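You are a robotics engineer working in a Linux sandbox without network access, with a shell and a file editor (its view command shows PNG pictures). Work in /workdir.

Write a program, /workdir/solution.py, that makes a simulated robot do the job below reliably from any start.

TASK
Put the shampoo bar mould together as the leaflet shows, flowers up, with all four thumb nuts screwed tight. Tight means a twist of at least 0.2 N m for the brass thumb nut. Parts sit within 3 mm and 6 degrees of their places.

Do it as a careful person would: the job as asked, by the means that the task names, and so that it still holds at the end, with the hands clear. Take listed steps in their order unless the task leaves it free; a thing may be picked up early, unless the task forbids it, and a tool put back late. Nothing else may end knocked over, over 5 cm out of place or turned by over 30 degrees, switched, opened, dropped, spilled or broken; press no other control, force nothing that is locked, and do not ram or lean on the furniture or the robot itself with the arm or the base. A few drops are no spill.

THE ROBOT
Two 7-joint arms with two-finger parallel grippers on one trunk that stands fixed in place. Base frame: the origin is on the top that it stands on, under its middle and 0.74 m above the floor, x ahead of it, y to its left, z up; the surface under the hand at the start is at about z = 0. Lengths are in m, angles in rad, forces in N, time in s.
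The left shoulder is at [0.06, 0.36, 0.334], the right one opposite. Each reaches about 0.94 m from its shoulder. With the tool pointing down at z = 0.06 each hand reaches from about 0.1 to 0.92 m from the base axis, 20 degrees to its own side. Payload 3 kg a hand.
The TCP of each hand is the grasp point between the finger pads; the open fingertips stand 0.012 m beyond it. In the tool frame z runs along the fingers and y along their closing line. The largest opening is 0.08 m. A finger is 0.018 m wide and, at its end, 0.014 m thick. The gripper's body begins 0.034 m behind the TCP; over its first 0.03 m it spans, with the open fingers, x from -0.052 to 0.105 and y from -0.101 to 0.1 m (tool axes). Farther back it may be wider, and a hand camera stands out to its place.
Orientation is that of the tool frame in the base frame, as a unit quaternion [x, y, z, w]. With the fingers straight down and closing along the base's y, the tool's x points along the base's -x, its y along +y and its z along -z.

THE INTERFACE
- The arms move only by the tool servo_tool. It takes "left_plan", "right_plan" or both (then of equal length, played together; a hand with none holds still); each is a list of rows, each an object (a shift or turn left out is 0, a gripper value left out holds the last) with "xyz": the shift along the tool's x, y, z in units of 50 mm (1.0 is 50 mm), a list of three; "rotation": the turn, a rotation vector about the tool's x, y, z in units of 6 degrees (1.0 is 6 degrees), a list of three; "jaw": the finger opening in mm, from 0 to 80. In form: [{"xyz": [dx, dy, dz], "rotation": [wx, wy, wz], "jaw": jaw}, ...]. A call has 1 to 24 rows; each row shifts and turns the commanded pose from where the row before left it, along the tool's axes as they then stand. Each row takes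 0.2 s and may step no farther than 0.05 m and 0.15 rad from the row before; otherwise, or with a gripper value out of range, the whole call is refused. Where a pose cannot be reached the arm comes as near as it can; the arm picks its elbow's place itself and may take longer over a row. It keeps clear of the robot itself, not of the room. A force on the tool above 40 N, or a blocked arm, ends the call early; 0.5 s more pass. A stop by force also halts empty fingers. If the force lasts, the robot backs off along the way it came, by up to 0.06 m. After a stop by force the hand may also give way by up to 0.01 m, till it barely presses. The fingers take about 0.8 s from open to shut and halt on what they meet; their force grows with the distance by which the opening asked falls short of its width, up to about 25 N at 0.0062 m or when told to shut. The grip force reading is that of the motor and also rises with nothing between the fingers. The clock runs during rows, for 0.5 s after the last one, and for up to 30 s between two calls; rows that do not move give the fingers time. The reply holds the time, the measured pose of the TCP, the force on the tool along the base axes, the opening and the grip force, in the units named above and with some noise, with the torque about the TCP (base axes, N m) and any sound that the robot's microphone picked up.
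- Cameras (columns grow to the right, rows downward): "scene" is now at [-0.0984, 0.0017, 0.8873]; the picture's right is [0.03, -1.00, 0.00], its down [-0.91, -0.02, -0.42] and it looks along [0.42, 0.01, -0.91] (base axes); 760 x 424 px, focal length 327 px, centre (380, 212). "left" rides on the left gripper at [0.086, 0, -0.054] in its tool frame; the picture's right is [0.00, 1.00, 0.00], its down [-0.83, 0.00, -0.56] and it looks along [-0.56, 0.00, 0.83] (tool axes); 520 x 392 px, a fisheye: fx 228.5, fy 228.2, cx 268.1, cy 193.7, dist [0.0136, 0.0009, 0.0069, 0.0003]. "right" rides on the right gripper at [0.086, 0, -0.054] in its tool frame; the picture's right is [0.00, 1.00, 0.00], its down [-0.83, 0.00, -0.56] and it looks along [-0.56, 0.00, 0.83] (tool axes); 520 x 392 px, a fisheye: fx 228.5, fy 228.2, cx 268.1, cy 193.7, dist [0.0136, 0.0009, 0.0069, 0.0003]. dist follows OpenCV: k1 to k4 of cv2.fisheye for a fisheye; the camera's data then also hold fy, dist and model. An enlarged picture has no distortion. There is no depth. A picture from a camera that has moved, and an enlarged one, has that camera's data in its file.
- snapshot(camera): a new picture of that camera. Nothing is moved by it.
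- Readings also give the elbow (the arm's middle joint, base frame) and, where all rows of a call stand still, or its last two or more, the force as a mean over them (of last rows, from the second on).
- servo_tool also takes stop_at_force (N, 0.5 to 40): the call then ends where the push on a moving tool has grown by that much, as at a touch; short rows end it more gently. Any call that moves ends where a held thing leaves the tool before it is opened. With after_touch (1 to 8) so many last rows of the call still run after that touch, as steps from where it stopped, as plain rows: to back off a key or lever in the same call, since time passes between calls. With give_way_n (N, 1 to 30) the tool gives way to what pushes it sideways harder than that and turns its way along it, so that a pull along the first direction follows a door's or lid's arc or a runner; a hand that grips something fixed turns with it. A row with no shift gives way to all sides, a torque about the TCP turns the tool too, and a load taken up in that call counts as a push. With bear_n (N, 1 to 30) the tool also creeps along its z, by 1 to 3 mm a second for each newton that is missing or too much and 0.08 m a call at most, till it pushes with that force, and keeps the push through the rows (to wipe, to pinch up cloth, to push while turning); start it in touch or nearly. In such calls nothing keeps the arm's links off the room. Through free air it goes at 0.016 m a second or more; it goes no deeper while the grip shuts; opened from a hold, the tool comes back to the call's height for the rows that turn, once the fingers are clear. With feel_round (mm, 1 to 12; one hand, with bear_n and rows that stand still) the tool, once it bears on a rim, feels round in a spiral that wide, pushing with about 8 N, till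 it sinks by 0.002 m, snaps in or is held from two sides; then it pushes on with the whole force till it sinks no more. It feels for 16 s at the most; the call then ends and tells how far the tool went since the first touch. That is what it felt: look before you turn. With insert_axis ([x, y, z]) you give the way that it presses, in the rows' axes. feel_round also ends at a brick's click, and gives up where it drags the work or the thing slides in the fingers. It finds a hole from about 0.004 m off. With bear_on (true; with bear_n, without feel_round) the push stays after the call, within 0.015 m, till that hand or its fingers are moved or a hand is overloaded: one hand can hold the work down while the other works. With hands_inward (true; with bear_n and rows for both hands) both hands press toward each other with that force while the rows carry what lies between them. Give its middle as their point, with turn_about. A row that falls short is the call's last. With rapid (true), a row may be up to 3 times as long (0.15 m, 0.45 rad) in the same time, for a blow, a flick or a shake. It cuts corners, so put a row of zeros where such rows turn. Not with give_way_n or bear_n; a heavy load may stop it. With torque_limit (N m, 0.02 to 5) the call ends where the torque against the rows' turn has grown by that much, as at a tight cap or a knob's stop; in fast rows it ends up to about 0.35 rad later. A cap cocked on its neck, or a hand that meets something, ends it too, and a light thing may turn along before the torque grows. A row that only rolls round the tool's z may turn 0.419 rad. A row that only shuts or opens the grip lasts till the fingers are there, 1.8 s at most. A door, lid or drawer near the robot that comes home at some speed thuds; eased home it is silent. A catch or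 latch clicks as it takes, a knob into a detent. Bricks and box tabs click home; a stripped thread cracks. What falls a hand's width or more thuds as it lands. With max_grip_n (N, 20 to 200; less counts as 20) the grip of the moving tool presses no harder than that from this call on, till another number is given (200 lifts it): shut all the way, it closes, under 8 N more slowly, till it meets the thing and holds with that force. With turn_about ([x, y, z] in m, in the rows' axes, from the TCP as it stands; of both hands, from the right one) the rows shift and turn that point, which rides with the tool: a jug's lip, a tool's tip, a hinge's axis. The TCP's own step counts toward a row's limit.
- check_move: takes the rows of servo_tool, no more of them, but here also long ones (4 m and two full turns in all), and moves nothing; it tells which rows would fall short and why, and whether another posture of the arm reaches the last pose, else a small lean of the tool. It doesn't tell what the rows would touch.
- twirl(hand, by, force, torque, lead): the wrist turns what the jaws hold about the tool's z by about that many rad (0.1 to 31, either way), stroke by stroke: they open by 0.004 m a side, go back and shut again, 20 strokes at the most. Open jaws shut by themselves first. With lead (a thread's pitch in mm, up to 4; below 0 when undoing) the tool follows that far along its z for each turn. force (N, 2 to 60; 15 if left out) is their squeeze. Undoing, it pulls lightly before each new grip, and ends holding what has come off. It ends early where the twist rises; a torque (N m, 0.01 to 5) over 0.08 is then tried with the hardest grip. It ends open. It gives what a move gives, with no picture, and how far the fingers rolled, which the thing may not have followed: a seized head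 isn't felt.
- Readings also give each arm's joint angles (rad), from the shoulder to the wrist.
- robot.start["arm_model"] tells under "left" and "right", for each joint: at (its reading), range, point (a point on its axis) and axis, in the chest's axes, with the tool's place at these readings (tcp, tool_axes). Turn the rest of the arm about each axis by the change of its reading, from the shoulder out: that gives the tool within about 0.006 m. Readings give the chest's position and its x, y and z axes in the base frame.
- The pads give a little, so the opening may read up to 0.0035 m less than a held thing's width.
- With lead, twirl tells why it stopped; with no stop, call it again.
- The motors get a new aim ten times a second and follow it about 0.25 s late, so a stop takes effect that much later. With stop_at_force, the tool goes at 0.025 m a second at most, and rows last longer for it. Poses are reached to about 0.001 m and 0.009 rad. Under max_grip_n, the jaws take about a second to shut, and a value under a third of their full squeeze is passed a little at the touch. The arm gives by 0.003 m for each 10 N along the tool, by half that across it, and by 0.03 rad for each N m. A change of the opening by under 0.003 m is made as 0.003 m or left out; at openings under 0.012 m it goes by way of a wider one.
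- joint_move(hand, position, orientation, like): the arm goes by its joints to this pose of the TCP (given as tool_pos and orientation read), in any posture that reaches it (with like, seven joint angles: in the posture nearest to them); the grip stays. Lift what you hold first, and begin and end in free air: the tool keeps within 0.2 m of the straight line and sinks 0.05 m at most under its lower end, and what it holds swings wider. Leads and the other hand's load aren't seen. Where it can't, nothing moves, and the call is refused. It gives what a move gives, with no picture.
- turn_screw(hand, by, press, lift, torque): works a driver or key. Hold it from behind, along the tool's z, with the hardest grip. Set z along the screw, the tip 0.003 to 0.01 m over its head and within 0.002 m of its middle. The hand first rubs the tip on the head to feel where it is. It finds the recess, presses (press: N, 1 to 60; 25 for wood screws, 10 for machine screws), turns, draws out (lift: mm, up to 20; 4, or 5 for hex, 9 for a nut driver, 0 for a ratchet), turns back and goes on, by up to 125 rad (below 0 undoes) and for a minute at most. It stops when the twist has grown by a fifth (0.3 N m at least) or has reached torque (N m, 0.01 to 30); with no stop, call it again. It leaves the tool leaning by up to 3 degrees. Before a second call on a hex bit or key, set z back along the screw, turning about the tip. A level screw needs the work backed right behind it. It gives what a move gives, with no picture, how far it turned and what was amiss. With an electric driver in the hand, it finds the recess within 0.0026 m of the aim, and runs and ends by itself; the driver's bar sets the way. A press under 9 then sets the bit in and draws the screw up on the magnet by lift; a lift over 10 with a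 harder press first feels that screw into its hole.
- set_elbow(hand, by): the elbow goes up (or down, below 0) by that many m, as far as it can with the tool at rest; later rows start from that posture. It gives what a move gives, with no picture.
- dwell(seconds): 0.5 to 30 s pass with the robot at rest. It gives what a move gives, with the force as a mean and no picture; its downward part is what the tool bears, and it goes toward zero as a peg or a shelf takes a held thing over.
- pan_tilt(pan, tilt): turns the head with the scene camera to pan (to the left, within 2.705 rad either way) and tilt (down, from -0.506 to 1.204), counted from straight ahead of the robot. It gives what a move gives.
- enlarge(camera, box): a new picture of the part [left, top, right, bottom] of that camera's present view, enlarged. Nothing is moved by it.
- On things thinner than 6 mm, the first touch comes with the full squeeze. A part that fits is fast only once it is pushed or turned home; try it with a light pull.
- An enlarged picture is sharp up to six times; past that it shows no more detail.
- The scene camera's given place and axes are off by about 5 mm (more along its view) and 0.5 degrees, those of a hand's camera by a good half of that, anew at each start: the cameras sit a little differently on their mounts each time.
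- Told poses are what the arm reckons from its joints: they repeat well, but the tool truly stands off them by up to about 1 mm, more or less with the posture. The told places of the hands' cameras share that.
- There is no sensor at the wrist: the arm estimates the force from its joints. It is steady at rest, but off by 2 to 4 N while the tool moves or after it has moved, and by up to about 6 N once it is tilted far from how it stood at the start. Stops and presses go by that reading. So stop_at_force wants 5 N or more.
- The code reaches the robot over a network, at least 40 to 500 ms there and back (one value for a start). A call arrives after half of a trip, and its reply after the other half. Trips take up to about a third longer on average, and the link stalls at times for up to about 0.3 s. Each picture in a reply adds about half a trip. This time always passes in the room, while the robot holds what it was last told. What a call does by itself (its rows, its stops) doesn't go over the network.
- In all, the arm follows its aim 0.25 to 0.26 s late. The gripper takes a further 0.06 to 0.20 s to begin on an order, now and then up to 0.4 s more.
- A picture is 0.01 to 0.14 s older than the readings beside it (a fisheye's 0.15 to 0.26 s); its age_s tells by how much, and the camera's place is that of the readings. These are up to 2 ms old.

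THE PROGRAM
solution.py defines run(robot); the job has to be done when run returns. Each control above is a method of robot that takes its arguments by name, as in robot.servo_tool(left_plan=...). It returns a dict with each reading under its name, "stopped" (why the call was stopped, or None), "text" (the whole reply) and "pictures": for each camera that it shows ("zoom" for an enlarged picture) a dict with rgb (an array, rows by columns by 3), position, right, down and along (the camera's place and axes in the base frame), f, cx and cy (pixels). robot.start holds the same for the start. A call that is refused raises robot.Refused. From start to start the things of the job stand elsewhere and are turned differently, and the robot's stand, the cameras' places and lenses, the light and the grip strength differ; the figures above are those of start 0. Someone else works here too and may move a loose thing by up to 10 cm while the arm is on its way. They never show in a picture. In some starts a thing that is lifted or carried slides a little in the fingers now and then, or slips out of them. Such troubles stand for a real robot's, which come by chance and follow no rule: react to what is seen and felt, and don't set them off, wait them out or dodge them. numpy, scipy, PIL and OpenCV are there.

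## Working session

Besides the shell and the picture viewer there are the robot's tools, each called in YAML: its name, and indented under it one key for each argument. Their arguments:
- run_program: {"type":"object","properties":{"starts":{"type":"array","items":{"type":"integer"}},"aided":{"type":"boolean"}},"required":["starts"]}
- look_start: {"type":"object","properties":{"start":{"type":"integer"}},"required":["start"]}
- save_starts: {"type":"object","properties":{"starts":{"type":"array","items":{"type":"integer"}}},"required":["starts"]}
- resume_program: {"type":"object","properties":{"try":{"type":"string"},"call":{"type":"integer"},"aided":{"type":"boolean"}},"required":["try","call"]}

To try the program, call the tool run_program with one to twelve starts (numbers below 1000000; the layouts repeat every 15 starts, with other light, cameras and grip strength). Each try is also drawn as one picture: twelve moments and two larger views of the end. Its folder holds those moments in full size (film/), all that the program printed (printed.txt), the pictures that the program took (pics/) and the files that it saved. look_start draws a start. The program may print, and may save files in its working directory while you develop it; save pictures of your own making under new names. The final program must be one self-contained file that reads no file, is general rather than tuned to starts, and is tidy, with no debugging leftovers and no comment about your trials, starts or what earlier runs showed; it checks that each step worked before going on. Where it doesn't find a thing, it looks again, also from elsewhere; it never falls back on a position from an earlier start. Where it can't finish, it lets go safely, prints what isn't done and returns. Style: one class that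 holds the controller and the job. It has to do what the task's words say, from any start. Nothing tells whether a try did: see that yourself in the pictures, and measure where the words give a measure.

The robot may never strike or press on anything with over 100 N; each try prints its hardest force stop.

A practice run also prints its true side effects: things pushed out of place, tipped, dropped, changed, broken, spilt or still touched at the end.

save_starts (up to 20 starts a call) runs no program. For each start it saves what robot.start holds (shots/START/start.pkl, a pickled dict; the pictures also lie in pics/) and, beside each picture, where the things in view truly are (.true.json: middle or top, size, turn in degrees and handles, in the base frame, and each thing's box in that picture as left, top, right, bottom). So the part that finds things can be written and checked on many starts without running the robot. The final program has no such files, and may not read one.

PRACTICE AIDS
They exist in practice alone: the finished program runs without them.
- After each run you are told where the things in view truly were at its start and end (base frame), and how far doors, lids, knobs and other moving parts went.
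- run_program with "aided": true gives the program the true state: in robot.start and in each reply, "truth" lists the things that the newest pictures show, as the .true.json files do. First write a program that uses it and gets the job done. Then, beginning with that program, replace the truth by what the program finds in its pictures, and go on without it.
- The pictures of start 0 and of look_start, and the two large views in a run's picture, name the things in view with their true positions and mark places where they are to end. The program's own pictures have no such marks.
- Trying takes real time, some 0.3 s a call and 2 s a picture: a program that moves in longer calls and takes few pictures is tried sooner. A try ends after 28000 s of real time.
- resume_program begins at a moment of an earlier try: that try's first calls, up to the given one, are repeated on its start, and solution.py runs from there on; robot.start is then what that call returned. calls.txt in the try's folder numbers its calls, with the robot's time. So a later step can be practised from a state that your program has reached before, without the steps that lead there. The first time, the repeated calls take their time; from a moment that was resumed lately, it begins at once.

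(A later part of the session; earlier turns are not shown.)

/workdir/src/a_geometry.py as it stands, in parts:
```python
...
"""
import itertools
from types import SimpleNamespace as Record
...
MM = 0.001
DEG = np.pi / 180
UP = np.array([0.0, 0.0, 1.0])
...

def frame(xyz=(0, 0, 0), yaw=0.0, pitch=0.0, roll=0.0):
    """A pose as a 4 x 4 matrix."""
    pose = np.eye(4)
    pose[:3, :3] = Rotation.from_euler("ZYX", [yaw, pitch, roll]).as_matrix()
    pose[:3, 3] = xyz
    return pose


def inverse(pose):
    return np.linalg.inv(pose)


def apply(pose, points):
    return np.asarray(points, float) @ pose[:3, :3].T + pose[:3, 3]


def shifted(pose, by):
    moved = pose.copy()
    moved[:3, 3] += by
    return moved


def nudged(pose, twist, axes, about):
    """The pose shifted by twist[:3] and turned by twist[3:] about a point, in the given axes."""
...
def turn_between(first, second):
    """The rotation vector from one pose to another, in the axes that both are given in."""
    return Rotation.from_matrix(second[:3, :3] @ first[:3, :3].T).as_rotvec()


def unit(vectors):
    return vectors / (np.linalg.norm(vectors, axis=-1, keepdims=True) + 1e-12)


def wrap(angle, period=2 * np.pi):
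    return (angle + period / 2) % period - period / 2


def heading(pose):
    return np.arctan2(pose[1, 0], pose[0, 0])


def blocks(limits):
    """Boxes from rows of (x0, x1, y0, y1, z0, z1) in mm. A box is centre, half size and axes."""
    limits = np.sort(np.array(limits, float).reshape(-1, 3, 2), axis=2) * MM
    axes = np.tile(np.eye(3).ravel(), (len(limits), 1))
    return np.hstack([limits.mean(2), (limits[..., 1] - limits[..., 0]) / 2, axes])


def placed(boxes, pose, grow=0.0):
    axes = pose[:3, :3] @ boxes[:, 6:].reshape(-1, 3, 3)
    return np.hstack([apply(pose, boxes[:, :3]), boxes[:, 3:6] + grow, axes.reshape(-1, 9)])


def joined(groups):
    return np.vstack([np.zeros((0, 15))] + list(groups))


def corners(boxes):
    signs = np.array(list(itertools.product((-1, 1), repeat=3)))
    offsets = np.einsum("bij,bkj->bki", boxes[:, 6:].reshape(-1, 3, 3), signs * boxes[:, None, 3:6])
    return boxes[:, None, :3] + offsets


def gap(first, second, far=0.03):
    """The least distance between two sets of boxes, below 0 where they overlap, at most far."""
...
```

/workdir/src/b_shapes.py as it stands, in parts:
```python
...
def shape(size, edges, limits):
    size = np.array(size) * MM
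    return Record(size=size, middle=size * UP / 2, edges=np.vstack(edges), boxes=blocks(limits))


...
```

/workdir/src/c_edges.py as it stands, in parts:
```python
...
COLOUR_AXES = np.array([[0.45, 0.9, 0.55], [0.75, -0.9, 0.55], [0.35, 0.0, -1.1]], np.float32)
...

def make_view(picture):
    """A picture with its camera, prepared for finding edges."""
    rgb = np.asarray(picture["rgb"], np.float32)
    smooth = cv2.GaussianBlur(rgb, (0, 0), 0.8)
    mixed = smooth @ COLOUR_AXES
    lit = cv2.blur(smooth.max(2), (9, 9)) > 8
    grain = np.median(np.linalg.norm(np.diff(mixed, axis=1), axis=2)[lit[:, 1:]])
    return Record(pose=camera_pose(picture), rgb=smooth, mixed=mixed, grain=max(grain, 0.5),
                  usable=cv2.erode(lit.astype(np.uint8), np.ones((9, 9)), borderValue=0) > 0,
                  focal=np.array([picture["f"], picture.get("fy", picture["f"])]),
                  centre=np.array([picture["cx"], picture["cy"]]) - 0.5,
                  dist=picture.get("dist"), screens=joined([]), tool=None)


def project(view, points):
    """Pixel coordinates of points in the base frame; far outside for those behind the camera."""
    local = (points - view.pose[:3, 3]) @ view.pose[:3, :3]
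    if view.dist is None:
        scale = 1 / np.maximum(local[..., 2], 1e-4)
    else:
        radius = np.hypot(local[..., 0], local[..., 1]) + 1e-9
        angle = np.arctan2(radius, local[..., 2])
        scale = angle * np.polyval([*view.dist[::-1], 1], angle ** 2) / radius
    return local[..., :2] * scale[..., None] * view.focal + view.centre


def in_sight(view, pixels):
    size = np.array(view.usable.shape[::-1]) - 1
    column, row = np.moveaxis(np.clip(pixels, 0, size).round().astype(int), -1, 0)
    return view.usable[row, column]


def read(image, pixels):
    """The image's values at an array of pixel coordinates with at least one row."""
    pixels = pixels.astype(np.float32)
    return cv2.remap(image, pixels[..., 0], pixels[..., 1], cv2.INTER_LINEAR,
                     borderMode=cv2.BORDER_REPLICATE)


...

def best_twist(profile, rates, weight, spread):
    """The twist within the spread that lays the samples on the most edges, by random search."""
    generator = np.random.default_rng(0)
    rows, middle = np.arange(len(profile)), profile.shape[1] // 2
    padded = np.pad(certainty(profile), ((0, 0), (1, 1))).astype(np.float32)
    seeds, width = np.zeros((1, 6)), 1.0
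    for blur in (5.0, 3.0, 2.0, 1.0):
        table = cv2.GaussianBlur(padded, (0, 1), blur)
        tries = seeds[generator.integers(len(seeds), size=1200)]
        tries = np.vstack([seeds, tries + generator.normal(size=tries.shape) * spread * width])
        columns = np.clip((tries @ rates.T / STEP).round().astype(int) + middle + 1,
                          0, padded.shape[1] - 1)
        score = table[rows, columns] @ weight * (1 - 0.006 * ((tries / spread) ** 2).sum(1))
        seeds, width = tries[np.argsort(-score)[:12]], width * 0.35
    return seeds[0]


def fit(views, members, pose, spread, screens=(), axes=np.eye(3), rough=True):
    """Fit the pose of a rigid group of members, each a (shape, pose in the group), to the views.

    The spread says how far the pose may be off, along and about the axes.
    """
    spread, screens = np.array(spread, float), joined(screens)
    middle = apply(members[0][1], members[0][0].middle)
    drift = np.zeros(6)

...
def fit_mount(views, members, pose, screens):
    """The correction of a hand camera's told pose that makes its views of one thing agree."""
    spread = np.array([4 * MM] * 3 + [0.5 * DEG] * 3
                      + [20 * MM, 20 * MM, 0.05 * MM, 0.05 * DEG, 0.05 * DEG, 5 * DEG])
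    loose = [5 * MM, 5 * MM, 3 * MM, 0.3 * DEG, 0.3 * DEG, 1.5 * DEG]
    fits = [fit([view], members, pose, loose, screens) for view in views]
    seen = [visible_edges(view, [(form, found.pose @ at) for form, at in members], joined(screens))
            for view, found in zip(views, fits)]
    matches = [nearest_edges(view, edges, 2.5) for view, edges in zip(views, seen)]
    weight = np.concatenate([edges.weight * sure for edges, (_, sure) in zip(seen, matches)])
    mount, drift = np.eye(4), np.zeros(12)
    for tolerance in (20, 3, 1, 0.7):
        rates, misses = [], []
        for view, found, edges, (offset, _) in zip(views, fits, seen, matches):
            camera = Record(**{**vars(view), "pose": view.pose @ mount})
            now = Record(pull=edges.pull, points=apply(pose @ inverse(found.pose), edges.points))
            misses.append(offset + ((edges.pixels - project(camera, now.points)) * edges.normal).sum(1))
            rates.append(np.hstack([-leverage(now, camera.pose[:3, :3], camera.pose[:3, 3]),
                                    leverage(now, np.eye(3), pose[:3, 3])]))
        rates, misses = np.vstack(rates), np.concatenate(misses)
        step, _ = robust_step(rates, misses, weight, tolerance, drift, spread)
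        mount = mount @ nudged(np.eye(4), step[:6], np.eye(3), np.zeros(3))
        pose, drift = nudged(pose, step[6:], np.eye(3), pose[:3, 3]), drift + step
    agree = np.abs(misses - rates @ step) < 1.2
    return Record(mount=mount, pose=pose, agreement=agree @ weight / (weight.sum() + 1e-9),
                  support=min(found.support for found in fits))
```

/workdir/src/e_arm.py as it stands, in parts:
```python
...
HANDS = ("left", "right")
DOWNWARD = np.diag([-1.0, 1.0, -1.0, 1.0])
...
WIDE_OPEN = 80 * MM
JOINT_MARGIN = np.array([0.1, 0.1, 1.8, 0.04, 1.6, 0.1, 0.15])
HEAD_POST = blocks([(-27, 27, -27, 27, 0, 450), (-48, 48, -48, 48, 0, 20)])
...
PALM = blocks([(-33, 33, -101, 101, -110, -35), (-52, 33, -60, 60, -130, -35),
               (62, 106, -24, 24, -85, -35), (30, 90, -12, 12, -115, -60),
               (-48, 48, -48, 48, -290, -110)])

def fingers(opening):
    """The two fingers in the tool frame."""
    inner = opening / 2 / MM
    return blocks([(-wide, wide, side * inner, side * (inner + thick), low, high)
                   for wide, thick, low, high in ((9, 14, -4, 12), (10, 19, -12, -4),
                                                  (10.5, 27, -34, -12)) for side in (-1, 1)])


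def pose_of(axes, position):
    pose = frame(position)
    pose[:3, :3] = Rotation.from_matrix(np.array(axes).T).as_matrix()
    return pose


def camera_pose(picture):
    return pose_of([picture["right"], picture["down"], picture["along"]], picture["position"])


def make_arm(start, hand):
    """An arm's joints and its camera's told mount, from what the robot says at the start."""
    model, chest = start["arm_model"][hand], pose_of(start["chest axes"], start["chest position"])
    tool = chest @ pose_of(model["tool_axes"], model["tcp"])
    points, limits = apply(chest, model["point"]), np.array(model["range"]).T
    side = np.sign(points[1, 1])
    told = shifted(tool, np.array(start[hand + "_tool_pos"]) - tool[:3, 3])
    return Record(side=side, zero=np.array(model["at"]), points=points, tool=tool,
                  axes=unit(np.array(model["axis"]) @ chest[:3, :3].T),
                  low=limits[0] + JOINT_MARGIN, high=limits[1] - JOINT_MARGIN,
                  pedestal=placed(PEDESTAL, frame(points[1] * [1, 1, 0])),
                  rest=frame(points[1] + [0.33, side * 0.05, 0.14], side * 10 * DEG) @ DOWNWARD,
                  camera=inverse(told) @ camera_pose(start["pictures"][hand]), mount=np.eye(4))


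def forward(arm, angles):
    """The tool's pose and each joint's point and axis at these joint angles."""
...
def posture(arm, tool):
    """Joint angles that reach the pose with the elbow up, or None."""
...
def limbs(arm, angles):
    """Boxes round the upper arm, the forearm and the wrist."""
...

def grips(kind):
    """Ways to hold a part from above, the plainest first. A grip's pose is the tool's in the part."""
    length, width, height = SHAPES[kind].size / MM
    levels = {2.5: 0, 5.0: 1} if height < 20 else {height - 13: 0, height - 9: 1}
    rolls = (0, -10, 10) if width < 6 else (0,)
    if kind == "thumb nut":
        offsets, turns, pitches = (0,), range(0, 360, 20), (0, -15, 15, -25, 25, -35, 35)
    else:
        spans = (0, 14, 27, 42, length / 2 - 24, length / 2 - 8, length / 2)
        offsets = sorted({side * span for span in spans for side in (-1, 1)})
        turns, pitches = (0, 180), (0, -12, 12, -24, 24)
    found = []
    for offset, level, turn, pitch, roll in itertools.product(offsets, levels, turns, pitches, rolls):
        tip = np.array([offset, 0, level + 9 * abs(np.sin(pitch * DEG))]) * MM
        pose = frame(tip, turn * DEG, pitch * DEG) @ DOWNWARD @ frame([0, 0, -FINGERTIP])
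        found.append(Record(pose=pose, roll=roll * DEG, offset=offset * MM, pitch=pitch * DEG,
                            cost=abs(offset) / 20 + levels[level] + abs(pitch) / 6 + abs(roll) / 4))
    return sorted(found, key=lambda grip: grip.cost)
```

```bash
cd /workdir && sed -i 's/0.1, 0.1, 1.8, 0.04, 1.6/0.1, 0.1, 1.8, 0.02, 1.6/' src/e_arm.py && python - <<'E'
s=open('/workdir/src/c_edges.py').read()
old=s[s.index("def make_view"):s.index("def project")]
new='''def make_lens(picture):
    return Record(pose=camera_pose(picture), dist=picture.get("dist"),
                  size=np.array(picture["rgb"].shape[1::-1]),
                  focal=np.array([picture["f"], picture.get("fy", picture["f"])]),
                  centre=np.array([picture["cx"], picture["cy"]]) - 0.5)


def make_view(picture):
    """A picture with its camera, prepared for finding edges."""
    smooth = cv2.GaussianBlur(np.asarray(picture["rgb"], np.float32), (0, 0), 0.8)
    mixed = smooth @ COLOUR_AXES
    lit = cv2.blur(smooth.max(2), (9, 9)) > 8
    grain = np.median(np.linalg.norm(np.diff(mixed, axis=1), axis=2)[lit[:, 1:]])
    usable = cv2.erode(lit.astype(np.uint8), np.ones((9, 9)), borderValue=0) > 0
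    return changed(make_lens(picture), rgb=smooth, mixed=mixed, grain=max(grain, 0.5),
                   usable=usable, screens=joined([]))


'''
s=s.replace(old,new).replace("""    size = np.array(view.usable.shape[::-1]) - 1
    column, row = np.moveaxis(np.clip(pixels, 0, size).round().astype(int), -1, 0)""","""    column, row = np.moveaxis(np.clip(pixels, 0, view.size - 1).round().astype(int), -1, 0)""").replace("""Record(**{**vars(view), "pose": view.pose @ mount})""","changed(view, pose=view.pose @ mount)")
open('/workdir/src/c_edges.py','w').write(s)
s=open('/workdir/src/a_geometry.py').read()
s=s.replace('''def frame(xyz''','''def changed(record, **fields):
    return Record(**{**vars(record), **fields})


def frame(xyz''')
open('/workdir/src/a_geometry.py','w').write(s)
s=open('/workdir/src/e_arm.py').read()
s=s.replace('''                  camera=inverse(told) @ camera_pose(start["pictures"][hand]), mount=np.eye(4))''','''                  lens=lens, camera=inverse(told) @ lens.pose, mount=np.eye(4))''').replace('''    side = np.sign(points[1, 1])
''','''    side, lens = np.sign(points[1, 1]), make_lens(start["pictures"][hand])
''')
open('/workdir/src/e_arm.py','w').write(s)
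E
cat > src/m_job.py <<'E'
# ---------------------------------------------------------------- the controller and the job

TRAVEL_HEIGHT = 0.21
HOVER = 0.06
TIGHT = 0.35
ATTEMPTS = 7


class MouldAssembler:
    """Moves the arms, keeps track of the parts and does the leaflet's steps in their order.

    A step that goes wrong raises RuntimeError; the hand then lets go, the bench is surveyed
    anew and the step is planned again from what is seen.
    """

    def __init__(self, robot):
        self.robot, self.reading = robot, robot.start
        self.arms = {hand: make_arm(robot.start, hand) for hand in HANDS}
        self.working = None
        self.held = None
        self.room = None
        self.base = None
        self.loose = []
        self.filled = []
        self.refused = []

    # ------------------------------------------------------------ moving

    def call(self, control, **arguments):
        try:
            reply = getattr(self.robot, control)(**arguments)
        except self.robot.Refused as refusal:
            raise RuntimeError(f"{control} was refused: {refusal}") from refusal
        if "left_tool_pos" in reply:
            self.reading = reply
        return reply

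    def tool(self, hand):
        turn = Rotation.from_quat(self.reading[hand + "_orientation"]).as_matrix()
        return pose_of(turn.T, self.reading[hand + "_tool_pos"])

    def opening(self, hand):
        return self.reading[hand + "_grip_width"]

    def angles(self, hand):
        return np.array(self.reading[hand + "_joint angles"])

    def slide(self, hand, target, step=0.035, rest=0, jaw=None, **options):
        """Move in a straight line, then stand for some rows. Tells whether nothing stopped it."""
        move = inverse(self.tool(hand)) @ target
        turn = Rotation.from_matrix(move[:3, :3]).as_rotvec()
        count = int(max(np.linalg.norm(move[:3, 3]) / step, np.linalg.norm(turn) / 0.12)) + 1
        rows = [{"xyz": (Rotation.from_rotvec(-turn * index / count).apply(move[:3, 3])
                         / count / 0.05).tolist(), "rotation": (turn / count / (6 * DEG)).tolist()}
                for index in range(count)] + [{"xyz": [0, 0, 0]} for _ in range(rest)]
        if jaw is not None:
            rows[0]["jaw"] = float(min(jaw, WIDE_OPEN) / MM)
        return not any(self.call("servo_tool", **{hand + "_plan": rows[first:first + 24]},
                                 **options)["stopped"] for first in range(0, len(rows), 24))

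    def reach(self, hand, target, within=4 * MM, **options):
        """Slide to a pose that has to be reached."""
        free = self.slide(hand, target, **options)
        if not free or np.linalg.norm(self.tool(hand)[:3, 3] - target[:3, 3]) > within:
            raise RuntimeError("the hand was held up on its way")

    def settle(self, hand, target):
        """Reach a pose as exactly as the arm can."""
        for _ in range(3):
            miss = np.linalg.norm((self.tool(hand) - target)[:2, 3])
            askew = np.linalg.norm(turn_between(self.tool(hand), target))
            if miss < 0.4 * MM and askew < 0.25 * DEG and abs((self.tool(hand) - target)[2, 3]) < MM:
                return
            self.reach(hand, target, step=0.02, rest=3)

    def set_jaws(self, hand, opening):
        self.call("servo_tool", **{hand + "_plan": [{"jaw": float(min(opening, WIDE_OPEN) / MM)}]})

    def overhead(self, hand, tool):
        """A pose at travelling height over this one, moved away from the shoulder if need be."""
        arm = self.arms[hand]
        outward = unit((tool[:3, 3] - arm.points[1]) * [1, 1, 0])
        rise = max(TRAVEL_HEIGHT - tool[2, 3], 0) * UP
        poses = (shifted(tool, rise + out * outward) for out in (0, 0.02, 0.04, 0.07, 0.1, -0.03))
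        return next((pose for pose in poses if posture(arm, pose) is not None), None)

    def swing(self, hand, target):
        """Go by the joints through free air, by way of the bench's middle where that is clearer."""
        arm, obstacles = self.arms[hand], self.obstacles(hand)
        load = joined([PALM, fingers(self.opening(hand))]
                      + ([placed(SHAPES[self.held.kind].boxes, self.held.pose)] if self.held else []))
        start, end = self.angles(hand), posture(arm, target)
        if end is None:
            raise RuntimeError("a pose is out of reach")
        middle = posture(arm, frame([0.33, 0, 0.3], -arm.side * 50 * DEG) @ DOWNWARD)
        middle[6] = (start[6] + end[6]) / 2

        def room(route):
            return min(gap(placed(load, forward(arm, angles)[0]), obstacles)
                       for first, last in zip([start] + route, route)
                       for angles in np.linspace(first, last, 10)[1:-1])

        for angles in max([[end], [middle, end]], key=room):
            pose = target if angles is end else forward(arm, angles)[0]
            reply = self.call("joint_move", hand=hand, position=pose[:3, 3].tolist(),
                              orientation=Rotation.from_matrix(pose[:3, :3]).as_quat().tolist(),
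                              like=angles.tolist())
            if reply["stopped"]:
                raise RuntimeError("the arm was held up on its way")

    def rise(self, hand):
        above = self.overhead(hand, self.tool(hand))
        if self.tool(hand)[2, 3] < TRAVEL_HEIGHT - 0.02:
            self.reach(hand, shifted(self.tool(hand), 0.08 * UP) if above is None else above, 0.02)

    def park(self, hand):
        if np.linalg.norm((self.tool(hand) - self.arms[hand].rest)[:3, 3]) > 0.02:
            self.rise(hand)
            self.swing(hand, self.arms[hand].rest)

    def travel(self, hand, target):
        """Bring the hand over the target at travelling height, with the other arm out of the way."""
        above = self.overhead(hand, target)
        if above is None:
            raise RuntimeError("a pose is out of reach")
        self.park(other(hand))
        self.working = hand
        self.rise(hand)
        self.swing(hand, above)

    # ------------------------------------------------------------ what is where

    def mould(self):
        """The base and what is fitted to it, as (shape, pose on the base)."""
        return [(SHAPES["base"], np.eye(4))] + [(SHAPES[seat.kind], seat.pose) for seat in self.filled]

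    def mould_boxes(self):
        if self.base is None:
            return joined([])
        return joined(placed(form.boxes, self.base @ at) for form, at in self.mould())

    def loose_boxes(self, without=None):
        return joined(placed(SHAPES[part.kind].boxes, part.pose)
                      for part in self.loose if part is not without)

    def held_boxes(self, tool):
        return placed(SHAPES[self.held.kind].boxes, tool @ self.held.pose) if self.held else joined([])

    def obstacles(self, hand, without=None):
        """What stands in this hand's way once the other arm is parked; the bench is left out."""
        idle = self.arms[other(hand)]
        return joined([HEAD_POST, idle.pedestal, limbs(idle, posture(idle, idle.rest)),
                       self.mould_boxes(), self.loose_boxes(without)]
                      + ([self.room.fixtures] if self.room else []))

    # ------------------------------------------------------------ looking

    def look(self, hand, at=None):
        """A view from a hand's camera, enlarged round some boxes if they are given."""
        arm = self.arms[hand]
        if at is None:
            view = make_view(self.call("snapshot", camera=hand)["pictures"][hand])
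        else:
            lens = changed(arm.lens, pose=self.tool(hand) @ arm.camera)
            view = self.enlarge(hand, lens, corners(at).reshape(-1, 3))
        view.tool, view.pose = view.pose @ inverse(arm.camera), view.pose @ arm.mount
        view.screens = placed(joined([fingers(self.opening(hand)), PALM[:1]]), view.tool, MM)
        return view

    def enlarge(self, camera, lens, points):
        pixels = project(lens, points)
        low = np.clip(pixels.min(0), 0, lens.size - 40)
        high = np.clip(pixels.max(0), low + 40, lens.size)
        box = [int(value) for value in (*low, *high)]
        return make_view(self.call("enlarge", camera=camera, box=box)["pictures"]["zoom"])

    def calibrate(self, hand):
        """Learn how the hand's camera sits on its mount from views of the base at several turns."""
        arm, views = self.arms[hand], []
        arm.mount = np.eye(4)
        offset = (self.base[:3, 3] - arm.points[1]) * [1, 1, 0]
        place = arm.points[1] * [1, 1, 0] + unit(offset) * max(np.linalg.norm(offset), 0.34)
        for turn in (-130, -40, 50):
            yaw = np.arctan2(offset[1], offset[0]) + arm.side * turn * DEG
            self.travel(hand, frame(place + TRAVEL_HEIGHT * UP, yaw) @ DOWNWARD)
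            self.set_jaws(hand, WIDE_OPEN)
            views.append(self.look(hand, placed(SHAPES["base"].boxes, self.base, 0.02)))
        screens = [self.loose_boxes()]
        rough = fit(views, self.mould(), self.base, spread(8, 0.5, 0.2, 2), screens)
        found = fit_mount(views, self.mould(), rough.pose, screens)
        if found.agreement < 0.7 or found.support < 0.5:
            raise RuntimeError("the base isn't seen as it should be")
        arm.mount, self.base = found.mount, found.pose

    def measure_base(self, view, doubt):
        found = fit([view], self.mould(), self.base, spread(doubt, 0.2, 0.05, doubt / 5),
                    [self.loose_boxes(), self.held_boxes(view.tool)], rough=doubt > 1)
        if found.support < 0.5:
            raise RuntimeError("the base isn't where it was")
        self.base = found.pose

    def measure_loose(self, view, part):
        """Correct the pose of a part that lies about. Tells whether it was seen there."""
        found = fit([view], [(SHAPES[part.kind], np.eye(4))], part.pose, spread(4, 0.4, 0.4, 2),
                    [self.loose_boxes(part), self.mould_boxes(), self.room.holders])
        if found.support > 0.5 and found.amount > 10:
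            part.pose = found.pose
        return found.support > 0.5 and found.amount > 10

    def measure_held(self, view):
        """Find how the part now sits between the fingers."""
        doubt = np.array([3 * MM, 0.4 * MM, 2 * MM, 0.4 * DEG, 2 * DEG, 0.4 * DEG])
        found = fit([view], [(SHAPES[self.held.kind], np.eye(4))], view.tool @ self.held.pose,
                    doubt, [self.mould_boxes()], view.tool[:3, :3])
        if found.support < 0.4:
            raise RuntimeError(f"the {self.held.kind} isn't seen in the hand")
        self.held.pose = inverse(view.tool) @ found.pose

    # ------------------------------------------------------------ planning

    def room_at(self, hand, tool, opening, obstacles):
        """The least distance between the arm and anything else at a pose; below 0 if it can't be."""
        arm = self.arms[hand]
        tips, palm = placed(fingers(opening), tool), placed(PALM, tool, 3 * MM)
        if gap(joined([tips, palm]), self.room.bench) < MM:
            return -1.0
        room = gap(joined([tips, palm]), joined([obstacles, arm.pedestal]))
        angles = posture(arm, tool) if room > 0 else None
        return -1.0 if angles is None else min(room, gap(limbs(arm, angles), obstacles))

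    def approach(self, hand, tool, way, kind, obstacles):
        """How to open the hand for coming to a pose and leaving it along a way, or None."""
        if any(hand == failed and np.abs(tool - pose).max() < 0.02 for failed, pose in self.refused):
            return None
        width = SHAPES[kind].size[1]
        openings = [max(width + 2 * play * MM, 12 * MM) for play in (7, 4.5, 2.5)]
        rooms = [min(self.room_at(hand, tool, opening, obstacles), (opening - width) / 2)
                 for opening in openings]
        room, opening = max(zip(rooms, openings))
        hover = shifted(tool, HOVER * way)
        above = self.overhead(hand, hover) if room > 0.7 * MM else None
        if above is None or min(self.room_at(hand, shifted(tool, 0.02 * way), opening, obstacles),
                                self.room_at(hand, hover, opening + 8 * MM, obstacles),
                                self.room_at(hand, above, opening, obstacles)) < 0.7 * MM:
            return None
        angles = posture(self.arms[hand], tool)
        strain = abs(angles[2]) + abs(angles[4]) + 2 * max(angles[3] - 2.85, 1.1 - angles[3], 0)
        return Record(tool=tool, way=way, opening=opening, hover=hover,
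                      cost=(7 - room / MM) * 0.6 + strain)

    def pick_up(self, hand, part, grip, obstacles):
        pinch = apply(part.pose, grip.pose[:3, 3])
        tool = nudged(part.pose @ grip.pose, np.r_[0, 0, 0, grip.roll, 0, 0], part.pose[:3, :3], pinch)
        on_base = np.all(np.abs(apply(inverse(self.base), pinch)[:2]) < SHAPES["base"].size[:2] / 2)
        return self.approach(hand, tool, UP if on_base else -tool[:3, 2], part.kind, obstacles)

    def set_down(self, hand, kind, goal, hold, obstacles, drop=0.0):
        """The approach that brings a part to the goal, given the tool's pose in the part."""
        for height in np.arange(0, drop + 0.1 * MM, 0.5 * MM):
            tool = shifted(goal @ hold, height * UP)
            if gap(placed(fingers(SHAPES[kind].size[1] + 5 * MM), tool), obstacles) > MM:
                found = self.approach(hand, tool, UP, kind, obstacles)
                return found and changed(found, height=height, cost=found.cost + height / MM / 3)
        return None

    def plan(self, part, goals, drop=0.0, fits=lambda grip: True):
        """The best hand and grip for taking a part to one of the goal poses, or None."""
        best = None
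        obstacles = {hand: self.obstacles(hand, part) for hand in HANDS}
        for grip, hand in itertools.product(filter(fits, grips(part.kind)), HANDS):
            cost = grip.cost + 0.5 * (hand != self.working)
            if best and cost >= best.cost:
                continue
            pick = self.pick_up(hand, part, grip, obstacles[hand])
            for goal in goals if pick else ():
                put = self.set_down(hand, part.kind, goal, grip.pose, obstacles[hand], drop)
                if put and (not best or cost + pick.cost + put.cost < best.cost):
                    best = Record(hand=hand, part=part, grip=grip, pick=pick, put=put, goal=goal,
                                  cost=cost + pick.cost + put.cost)
        return best

    def plan_fitting(self, part, seat):
        nut = seat.kind == "thumb nut"
        goals = [self.base @ seat.pose @ frame(yaw=turn * DEG)
                 for turn in range(0, 360, 60 if nut else 180)]
        return self.plan(part, goals, seat.drop,
                         lambda grip: not grip.pitch if nut else abs(grip.offset) < 45 * MM)

    def plan_staging(self, part, seat):
        """A move that sets the part down on a free spot, from where it can be fitted."""
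        form, taken = SHAPES[part.kind], self.obstacles("left", part)
        spots = [frame(place, turn * DEG) for place in self.room.spots for turn in (0, 45, 90, 135)]
        spots = [spot for spot in spots if self.room.carries(placed(form.boxes, spot))]

        def crowding(spot):
            return 0.05 * abs(spot[1, 3]) - gap(placed(form.boxes, spot), taken, 0.06)

        for spot in sorted(spots, key=crowding)[:12]:
            plan = self.plan(part, [spot, spot @ frame(yaw=np.pi)])
            if plan and crowding(spot) < 0:
                lying, part.pose = part.pose, spot
                onward, part.pose = self.plan_fitting(part, seat), lying
                if onward:
                    return plan
        return None

    # ------------------------------------------------------------ handling

    def check_grip(self, hand):
        width = SHAPES[self.held.kind].size[1]
        if not max(width - 4.5 * MM, 0.5 * MM) < self.opening(hand) < width + 2 * MM:
            raise RuntimeError(f"the {self.held.kind} isn't in the fingers")

    def take(self, plan):
        """Look at the part from close by, grip it and lift it."""
        hand, part, pick = plan.hand, plan.part, plan.pick
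        self.travel(hand, pick.hover)
        self.reach(hand, pick.hover, jaw=pick.opening + 8 * MM, rest=3)
        view = self.look(hand, placed(SHAPES[part.kind].boxes, part.pose, 0.025))
        if not self.measure_loose(view, part):
            raise RuntimeError(f"the {part.kind} isn't where it was")
        pick = self.pick_up(hand, part, plan.grip, self.obstacles(hand, part))
        if not pick:
            raise RuntimeError(f"there is no room to grip the {part.kind}")
        near = shifted(pick.tool, 0.02 * pick.way)
        self.reach(hand, near, step=0.02, jaw=pick.opening, rest=3)
        self.settle(hand, near)
        self.reach(hand, pick.tool, 2.5 * MM, step=0.005, rest=1, stop_at_force=8)
        self.loose = [lying for lying in self.loose if lying is not part]
        pose = inverse(plan.grip.pose)
        lag = (inverse(self.tool(hand)) @ pick.tool)[:3, 3] * [1, 0, 1]
        self.held = Record(kind=part.kind, hand=hand, pose=shifted(pose, lag))
        self.set_jaws(hand, 0)
        self.check_grip(hand)
        self.reach(hand, near, step=0.005, stop_at_force=15)
        self.reach(hand, pick.hover)
        self.check_grip(hand)

    def release(self, hand, opening, way=UP):
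        self.set_jaws(hand, opening)
        self.held = None
        self.reach(hand, shifted(self.tool(hand), HOVER * way), step=0.02, rest=3)

    def stage(self, plan):
        hand, kind = plan.hand, plan.part.kind
        self.travel(hand, plan.put.hover)
        self.reach(hand, shifted(plan.put.tool, 0.04 * UP), rest=3)
        self.check_grip(hand)
        self.measure_held(self.look(hand))
        tool = plan.goal @ inverse(self.held.pose)
        self.reach(hand, shifted(tool, 0.012 * UP), step=0.02)
        self.slide(hand, shifted(tool, -0.5 * MM * UP), step=0.003, rest=1, stop_at_force=6)
        self.release(hand, plan.put.opening)
        self.loose.append(Record(kind=kind, pose=plan.goal))

    def line_up(self, plan, seat):
        """Hold the part just over its guides. Gives the approach that takes it home from there."""
        hand, goal = plan.hand, inverse(self.base) @ plan.goal
        self.travel(hand, shifted(plan.put.tool, seat.entry * UP))
        self.check_grip(hand)
        for clear in (0.02, 0.006, 0.006):
            view = self.look(hand)
            self.measure_base(view, 4 if clear > 0.01 else 1)
            self.measure_held(view)
            put = self.set_down(hand, seat.kind, self.base @ goal, inverse(self.held.pose),
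                                self.obstacles(hand), seat.drop)
            if not put:
                raise RuntimeError(f"the {seat.kind} can't be fitted as it is held")
            ready = shifted(put.tool, (seat.entry - put.height + clear) * UP)
            close = np.abs((ready - self.tool(hand))[:3]).max() < 0.002
            self.settle(hand, ready)
            self.check_grip(hand)
            if close:
                break
        return put

    def insert(self, plan, seat):
        hand = plan.hand
        put = self.line_up(plan, seat)
        self.slide(hand, shifted(put.tool, -0.5 * MM * UP * (not put.height)), step=0.004, rest=1,
                   stop_at_force=8)
        if self.tool(hand)[2, 3] - put.tool[2, 3] > 2.5 * MM:
            raise RuntimeError(f"the {seat.kind} doesn't go in")
        self.release(hand, put.opening)
        view = self.look(hand)
        self.measure_base(view, 1)
        found = fit([view], [(SHAPES[seat.kind], np.eye(4))], self.base @ seat.pose,
                    spread(1.5, 3, 2, 1), [self.mould_boxes()])
        self.filled.append(seat)

    def screw_on(self, plan, seat):
        hand = plan.hand
        put = self.line_up(plan, seat)
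        self.slide(hand, put.tool, step=0.002, stop_at_force=5)
        for _ in range(6):
            reply = self.call("twirl", hand=hand, by=31, force=15, torque=TIGHT, lead=1)
            if reply["stopped"]:
                break
        self.release(hand, put.opening)
        self.filled.append(seat)

    def fill(self, seat):
        """Fit a part to the seat, or make a move that prepares for it."""
        parts = [part for part in self.loose if part.kind == seat.kind]
        plans = [plan for plan in (self.plan_fitting(part, seat) for part in parts) if plan]
        if plans:
            plan = min(plans, key=lambda plan: plan.cost)
            self.take(plan)
            (self.screw_on if seat.kind == "thumb nut" else self.insert)(plan, seat)
            return
        plan = next(filter(None, (self.plan_staging(part, seat) for part in parts)), None)
        if not plan:
            raise RuntimeError(f"no {seat.kind} is found that can be taken")
        self.take(plan)
        self.stage(plan)

    def work(self):
        for hand in HANDS:
            self.park(hand)
        self.survey()
        for hand in HANDS:
            self.calibrate(hand)
        for seat in SEATS:
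            for _ in range(ATTEMPTS):
                if not any(seat is done for done in self.filled):
                    self.fill(seat)
        self.park(self.working)


def run(robot):
    MouldAssembler(robot).work()
E
python - <<'E'
s=open('/workdir/src/e_arm.py').read()
s=s.replace('''def fingers(opening):''','''def other(hand):
    return HANDS[1 - HANDS.index(hand)]


def fingers(opening):''').replace("def grips(kind):","@functools.cache\ndef grips(kind):")
open('/workdir/src/e_arm.py','w').write(s)
s=open('/workdir/src/a_geometry.py').read()
s=s.replace("import itertools","import functools\nimport itertools")
open('/workdir/src/a_geometry.py','w').write(s)
s=open('/workdir/src/c_edges.py').read()
s=s.replace('''def fit(views,''','''def spread(across, up, tilt, turn):
    """How far a pose may be off, from mm and degrees."""
    return np.array([across * MM, across * MM, up * MM, tilt * DEG, tilt * DEG, turn * DEG])


def fit(views,''')
# rename the argument that shadows it
import re
head,tail=s.split('def best_twist',1)
a,b=tail.split('def spread(',1)
b1,b2=b.split('def fit(views',1)
a=re.sub(r'\bspread\b','doubt',a); b2=re.sub(r'\bspread\b','doubt',b2)
b2=b2.replace("loose = [5 * MM, 5 * MM, 3 * MM, 0.3 * DEG, 0.3 * DEG, 1.5 * DEG]\n    fits = [fit([view], members, pose, loose, screens)","fits = [fit([view], members, pose, spread(5, 3, 0.3, 1.5), screens)")
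open('/workdir/src/c_edges.py','w').write(head+'def best_twist'+a+'def spread('+b1+'def fit(views'+b2)
E
python - <<'E'
import json,glob
for i in (0,3,6,4):
    d=json.load(open(f'/workdir/shots/{i}/pics/000_scene.true.json'))
    print(i,[(t['name'],t['centre'],t['yaw'],t['tilt']) + tuple(k for k in t if k not in('name','centre','size','yaw','tilt','foot_top_z','box')) for t in d['things'] if t['tilt'] or t['name'] in('mould base','long divider')], len(d['things']))
E
cat runs/008_start12/calls.txt | head -8; grep -i -n "truth" -r runs/005_start12/solution.py | head
```

```text
0 [('mould base', [0.307, 0.104, 0.053], 167.0, 0), ('long divider', [0.493, 0.11, 0.031], -90.0, 0)] 16
3 [('mould base', [0.271, 0.143, 0.053], -48.0, 0), ('long divider', [0.493, 0.11, 0.031], -90.0, 0)] 16
6 [('mould base', [0.29, 0.124, 0.053], 167.0, 0), ('clamp bar', [0.436, 0.521, 0.01], 0.0, 26), ('long divider', [0.493, 0.11, 0.031], -90.0, 0)] 16
4 [('mould base', [0.325, 0.096, 0.053], 163.0, 0), ('long divider', [0.493, 0.11, 0.031], -90.0, 0), ('brass thumb nut', [0.199, -0.17, 0.01], 154.0, 38)] 16
1 1.6 s joint_move
2 4.3 s joint_move
3 5.8 s servo_tool
4 6.8 s servo_tool
5 8.9 s servo_tool
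6 9.1 s enlarge
7 10.3 s servo_tool
8 12.5 s joint_move
47:        r=s.r.enlarge(camera=h,box=b); z=r['pictures']['zoom']; z['tool']=s.pose(h); z['box']=b; z['hand']=h; z['truth']=r.get('truth')
```

```bash
cd /workdir && cat > src/y_log.py <<'E'


# ================================================================ development only
import pickle, traceback, time as _time, sys
np.set_printoptions(precision=1, suppress=True, linewidth=220)
LOG = open("log.txt", "w")
def log(*a):
    print(*a, file=LOG, flush=True)
def six(T): return np.r_[T[:3, 3] * 1000, np.degrees(Rotation.from_matrix(T[:3, :3]).as_euler("ZYX"))]
NAMES = {"mould base": "base", "brass thumb nut": "thumb nut"}
COUNT = Record(calls=0, views=0, fits=[], truth=None)
_make_view, _fit = make_view, fit
def make_view(picture):
    view = _make_view(picture)
    view.number = COUNT.views = COUNT.views + 1
    pickle.dump({**{k: v for k, v in picture.items() if k != "rgb"}, "jpg": cv2.imencode(".png", np.asarray(picture["rgb"]))[1], "truth": COUNT.truth}, open("v%03d.pkl" % view.number, "wb"))
    return view
def kind_of(form): return next((k for k, v in SHAPES.items() if v is form), "?")
def fit(views, members, pose, doubt, screens=(), axes=np.eye(3), rough=True):
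    r = _fit(views, members, pose, doubt, screens, axes, rough)
    if sys._getframe(1).f_code.co_name in QUIET: return r
    kind = kind_of(members[0][0])
    COUNT.fits.append(dict(views=[(v.number, v.pose, v.screens) for v in views], members=[(kind_of(f), a) for f, a in members], pose=pose, doubt=doubt, screens=list(screens), axes=axes, rough=rough, result=r.pose))
    d = np.r_[axes.T @ (r.pose[:3, 3] - pose[:3, 3]) * 1000, np.degrees(axes.T @ turn_between(pose, r.pose))]
    t = ""
    c = apply(r.pose, members[0][0].middle)
    th = [x for x in COUNT.truth or () if NAMES.get(x["name"], x["name"]) == kind]
    if th:
        x = min(th, key=lambda x: np.linalg.norm(c - x["centre"]))
        t = "truth-est %s yaw %.1f tilt %s" % ((x["centre"] - c) * 1000, wrap(x["yaw"] - heading(r.pose) / DEG, 180), x["tilt"])
    log("    fit#%d v%s %s %s d %s sup %.2f n %.0f" % (len(COUNT.fits) - 1, [v.number for v in views], kind, six(r.pose), d, r.support, r.amount), t)
    return r
QUIET = set()

class Logged(MouldAssembler):
    def call(self, control, **a):
        try:
            r = super().call(control, **a)
        except RuntimeError as e:
            log("  REFUSED", e); raise
        COUNT.calls += 1
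        if r.get("truth") is not None and r.get("pictures"): COUNT.truth = r["truth"]
        h = a.get("hand") or next((h for h in HANDS if h + "_plan" in a), None)
        if h:
            extra = {k: v for k, v in a.items() if k not in ("hand", "position", "orientation", "like") and "plan" not in k}
            t = r["text"]
            log("  %d %.1fs %s %s %s w %.1f F %s T %s %s %s" % (COUNT.calls, r["time"], control[:5], h[0], six(self.tool(h) @ DOWNWARD), self.opening(h) * 1000, np.array(r[h + "_contact_force"]), np.round(r[h + "_wrist_torque"], 2).tolist(), extra or "", "STOP " + r["stopped"] if r["stopped"] else ""))
            odd = [l for l in t.split("\n") if l and not l.startswith(("left_", "right_", "time", "chest", "head", "truth"))]
            if odd: log("      |", " / ".join(odd)[:600])
        return r
    def take(self, plan):
        log("TAKE", plan.part.kind, six(plan.part.pose), plan.hand, "grip", six(plan.grip.pose @ DOWNWARD), "roll %.0f cost %.1f open %.0f/%.0f drop %.1f" % (plan.grip.roll / DEG, plan.cost, plan.pick.opening / MM, plan.put.opening / MM, plan.put.height / MM))
        super().take(plan)
    def fill(self, seat):
        t = _time.time()
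        try:
            super().fill(seat)
        except RuntimeError as e:
            log("MISHAP", e); print("mishap at call", COUNT.calls, e); raise
        finally:
            log("FILL", seat.kind, "filled", len(self.filled), "real %.0f s" % (_time.time() - t))
    def calibrate(self, hand):
        super().calibrate(hand)
        log("MOUNT", hand, six(self.arms[hand].mount), six(self.base))

def run(robot):
    job = Job(robot)
    try:
        job.work()
    except Exception:
        print(traceback.format_exc()[-700:])
    print("filled", len(job.filled), "calls", COUNT.calls, "views", COUNT.views, "time", job.reading["time"])
    pickle.dump(COUNT.fits, open("fits.pkl", "wb"))
E
cat > src/z_aided.py <<'E'

class Job(Logged):
    def survey(self):
        truth = self.call("snapshot", camera="scene")["truth"]
        self.loose = []
        for t in truth:
            kind = NAMES.get(t["name"], t["name"])
            if kind not in SHAPES: continue
            pose = frame([*t["centre"][:2], t["foot_top_z"][0]], t["yaw"] * DEG)
            if kind == "base":
                self.base = pose; self.base[2, 3] = 0.0082
            else:
                self.loose.append(Record(kind=kind, pose=pose))
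        for seat in self.filled:
            at = (self.base @ seat.pose)[:3, 3]
            self.loose = [p for p in self.loose if not (p.kind == seat.kind and np.linalg.norm(p.pose[:3, 3] - at) < 0.005)]
        if self.room is None:
            d = next(p for p in self.loose if p.kind == "long divider")
            s = frame((d.pose[:3, 3] - [0.493, 0.11, 0]) * [1, 1, 0])
            mat = placed(blocks([(200, 520, -290, 510, 0, 8.2)]), s)
            leaflet = placed(blocks([(0, 305, -215, 215, -20, 0)]), s @ frame([0.532, 0.11, 0], 0, -60 * DEG))
            holders = joined(placed(blocks([(-45, 45, -10, 10, 0, 10)]), p.pose) for p in self.loose if "divider" in p.kind)
            def carries(boxes):
                c = apply(inverse(s), corners(boxes).reshape(-1, 3))
                return c[:, 0].min() > 0.205 and c[:, 0].max() < 0.5 and c[:, 1].min() > -0.285 and c[:, 1].max() < 0.5
            self.room = Record(bench=joined([mat, blocks([(-500, 1000, -1000, 1000, -50, 0)])]), holders=holders,
                               fixtures=joined([leaflet, holders, blocks([(-500, 1000, -600, -535, 0, 1000)])]), carries=carries,
                               spots=[apply(s, [x, y, 0.0082]) for x in np.arange(0.23, 0.5, 0.04) for y in np.arange(-0.26, 0.5, 0.04)])
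E
cat > build.sh <<'E'
#!/bin/bash
# build.sh [aided|log|final]
cd /workdir
case $1 in
 aided) cat src/[a-x]_*.py src/y_log.py src/z_aided.py > solution.py;;
 log) (cat src/[a-x]_*.py src/y_log.py; echo; echo "Job = Logged") > solution.py;;
 final) cat src/[a-x]_*.py > solution.py;;
 *) cat src/[a-x]_*.py src/y_log.py $1 > solution.py;;
esac
python -c "import ast;ast.parse(open('solution.py').read())" && wc -l solution.py
E
chmod +x build.sh; ./build.sh aided
cat > plantest.py <<'E'
# offline: plan the whole job from the true layout
import sys,os,json,time,pickle
os.chdir('/workdir/tmp')
src=''.join(open(f).read() for f in sorted(__import__('glob').glob('/workdir/src/[a-z]_*.py')))
exec(compile(src,'main','exec'))
for n in sys.argv[1:]:
    st=pickle.load(open(f'/workdir/shots/{n}/start.pkl','rb'))
    truth=json.load(open(f'/workdir/shots/{n}/pics/000_scene.true.json'))['things']
    job=Job(Record(start=st)); job.call=lambda *a,**k:{'truth':truth}
    job.survey(); out=[]; T=time.time()
    for seat in SEATS:
        for k in range(3):
            parts=[p for p in job.loose if p.kind==seat.kind]
            plans=[p for p in (job.plan_fitting(p,seat) for p in parts) if p]
            if plans:
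                plan=min(plans,key=lambda p:p.cost); job.loose=[p for p in job.loose if p is not plan.part]; job.filled.append(seat); tag=''
            else:
                plan=next(filter(None,(job.plan_staging(p,seat) for p in parts)),None)
                if not plan: out.append('NONE '+seat.kind+str([six(p.pose)[:2] for p in parts])); job.filled.append(seat); break
                tag='STAGE%s->%s'%(six(plan.part.pose)[:2].round(),six(plan.goal)[:2].round()); plan.part.pose=plan.goal
            job.working=plan.hand; g=plan.grip
            out.append('%s%s%s%s%s:%.1f'%(tag,plan.hand[0],'o%.0f'%(g.offset/MM) if g.offset else '','p%.0f'%(g.pitch/DEG) if g.pitch else '','r%.0f'%(g.roll/DEG) if g.roll else '',plan.cost))
            if not tag: break
    print(n,' '.join(out),'%.1fs'%(time.time()-T))
E
python plantest.py 0 1 2 3 4 5 6 7 8 9 10 11 12 13 14
```

```text
1136 solution.py
Still running in the background as job /tmp/bash_jobs.1000/6f7293419865 (pid 1757).
```

```bash
cat /tmp/bash_jobs.1000/6f7293419865/stdout; kill -- -$(cat /tmp/bash_jobs.1000/6f7293419865/pid); cd /workdir; wc -l src/*; timeout 100 python -u -m cProfile -s cumtime plantest.py 1 | head -40
```

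```text
1136 solution.py
  126 src/a_geometry.py
  146 src/b_shapes.py
  213 src/c_edges.py
  119 src/e_arm.py
  431 src/m_job.py
   73 src/y_log.py
   28 src/z_aided.py
 1136 total
1 r:2.7 r:9.7 r:0.9 lp12:3.4 lo27:1.4 ro27:1.9 rr10:6.1 ro27:1.4 ro27:1.4 l:2.5 ro-27:3.9 l:0.5 STAGE[ 273. -324.]->[430. -60.]lp-15:2.8 l:0.0 STAGE[ 164. -176.]->[430. -60.]lp15:3.3 l:0.2 NONE thumb nut[array([ 97., -19.])] 53.7s
         65691012 function calls (65670655 primitive calls) in 54.225 seconds

   Ordered by: cumulative time

   ncalls  tottime  percall  cumtime  percall filename:lineno(function)
    378/1    0.003    0.000   54.226   54.226 {built-in method builtins.exec}
        1    0.001    0.001   54.226   54.226 plantest.py:1(<module>)
       71    0.046    0.001   53.220    0.750 main:870(plan)
    22113    0.200    0.000   49.872    0.002 main:835(approach)
    71001    0.336    0.000   47.047    0.001 main:825(room_at)
    20815    0.225    0.000   40.726    0.002 main:855(pick_up)
1666/1481    0.001    0.000   31.673    0.021 {built-in method builtins.next}
        8    0.000    0.000   30.456    3.807 plantest.py:18(<genexpr>)
        5    0.003    0.001   30.456    6.091 main:893(plan_staging)
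       33    0.001    0.000   24.730    0.749 main:886(plan_fitting)
       48    0.000    0.000   23.289    0.485 plantest.py:14(<genexpr>)
   150111    7.020    0.000   22.203    0.000 main:95(gap)
    18893    1.467    0.000   17.022    0.001 main:552(posture)
     1536    0.035    0.000   12.061    0.008 main:861(set_down)
   277351    4.350    0.000   11.667    0.000 numeric.py:1556(cross)
   832060    1.774    0.000    6.532    0.000 numeric.py:1482(moveaxis)
    97639    4.712    0.000    5.559    0.000 main:538(forward)
    12193    0.342    0.000    5.395    0.000 main:571(limbs)
    85446    1.324    0.000    5.147    0.000 main:56(turn_between)
  1347775    4.324    0.000    4.324    0.000 {method 'reduce' of 'numpy.ufunc' objects}
  1664134    2.508    0.000    3.978    0.000 numeric.py:1420(normalize_axis_tuple)
    77287    0.203    0.000    3.127    0.000 main:505(fingers)
   359605    0.159    0.000    2.927    0.000 {method 'max' of 'numpy.ndarray' objects}
    77305    0.608    0.000    2.925    0.000 main:73(blocks)
   508849    1.431    0.000    2.891    0.000 _linalg.py:2623(norm)
   359605    0.096    0.000    2.769    0.000 _methods.py:41(_amax)
    85457    1.221    0.000    2.446    0.000 numeric.py:2373(isclose)
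   155822    0.785    0.000    2.185    0.000 main:80(placed)
   249171    0.702    0.000    2.127    0.000 main:61(unit)
   142845    1.359    0.000    1.950    0.000 _index_tricks_impl.py:344(__getitem__)
   714953    0.211    0.000    1.717    0.000 einsumfunc.py:1057(einsum)
   714953    1.506    0.000    1.506    0.000 {built-in method numpy._core._multiarray_umath.c_einsum}
     1580    0.014    0.000    1.413    0.001 main:683(overhead)
     3134    0.004    0.000    1.386    0.000 main:689(<genexpr>)
```

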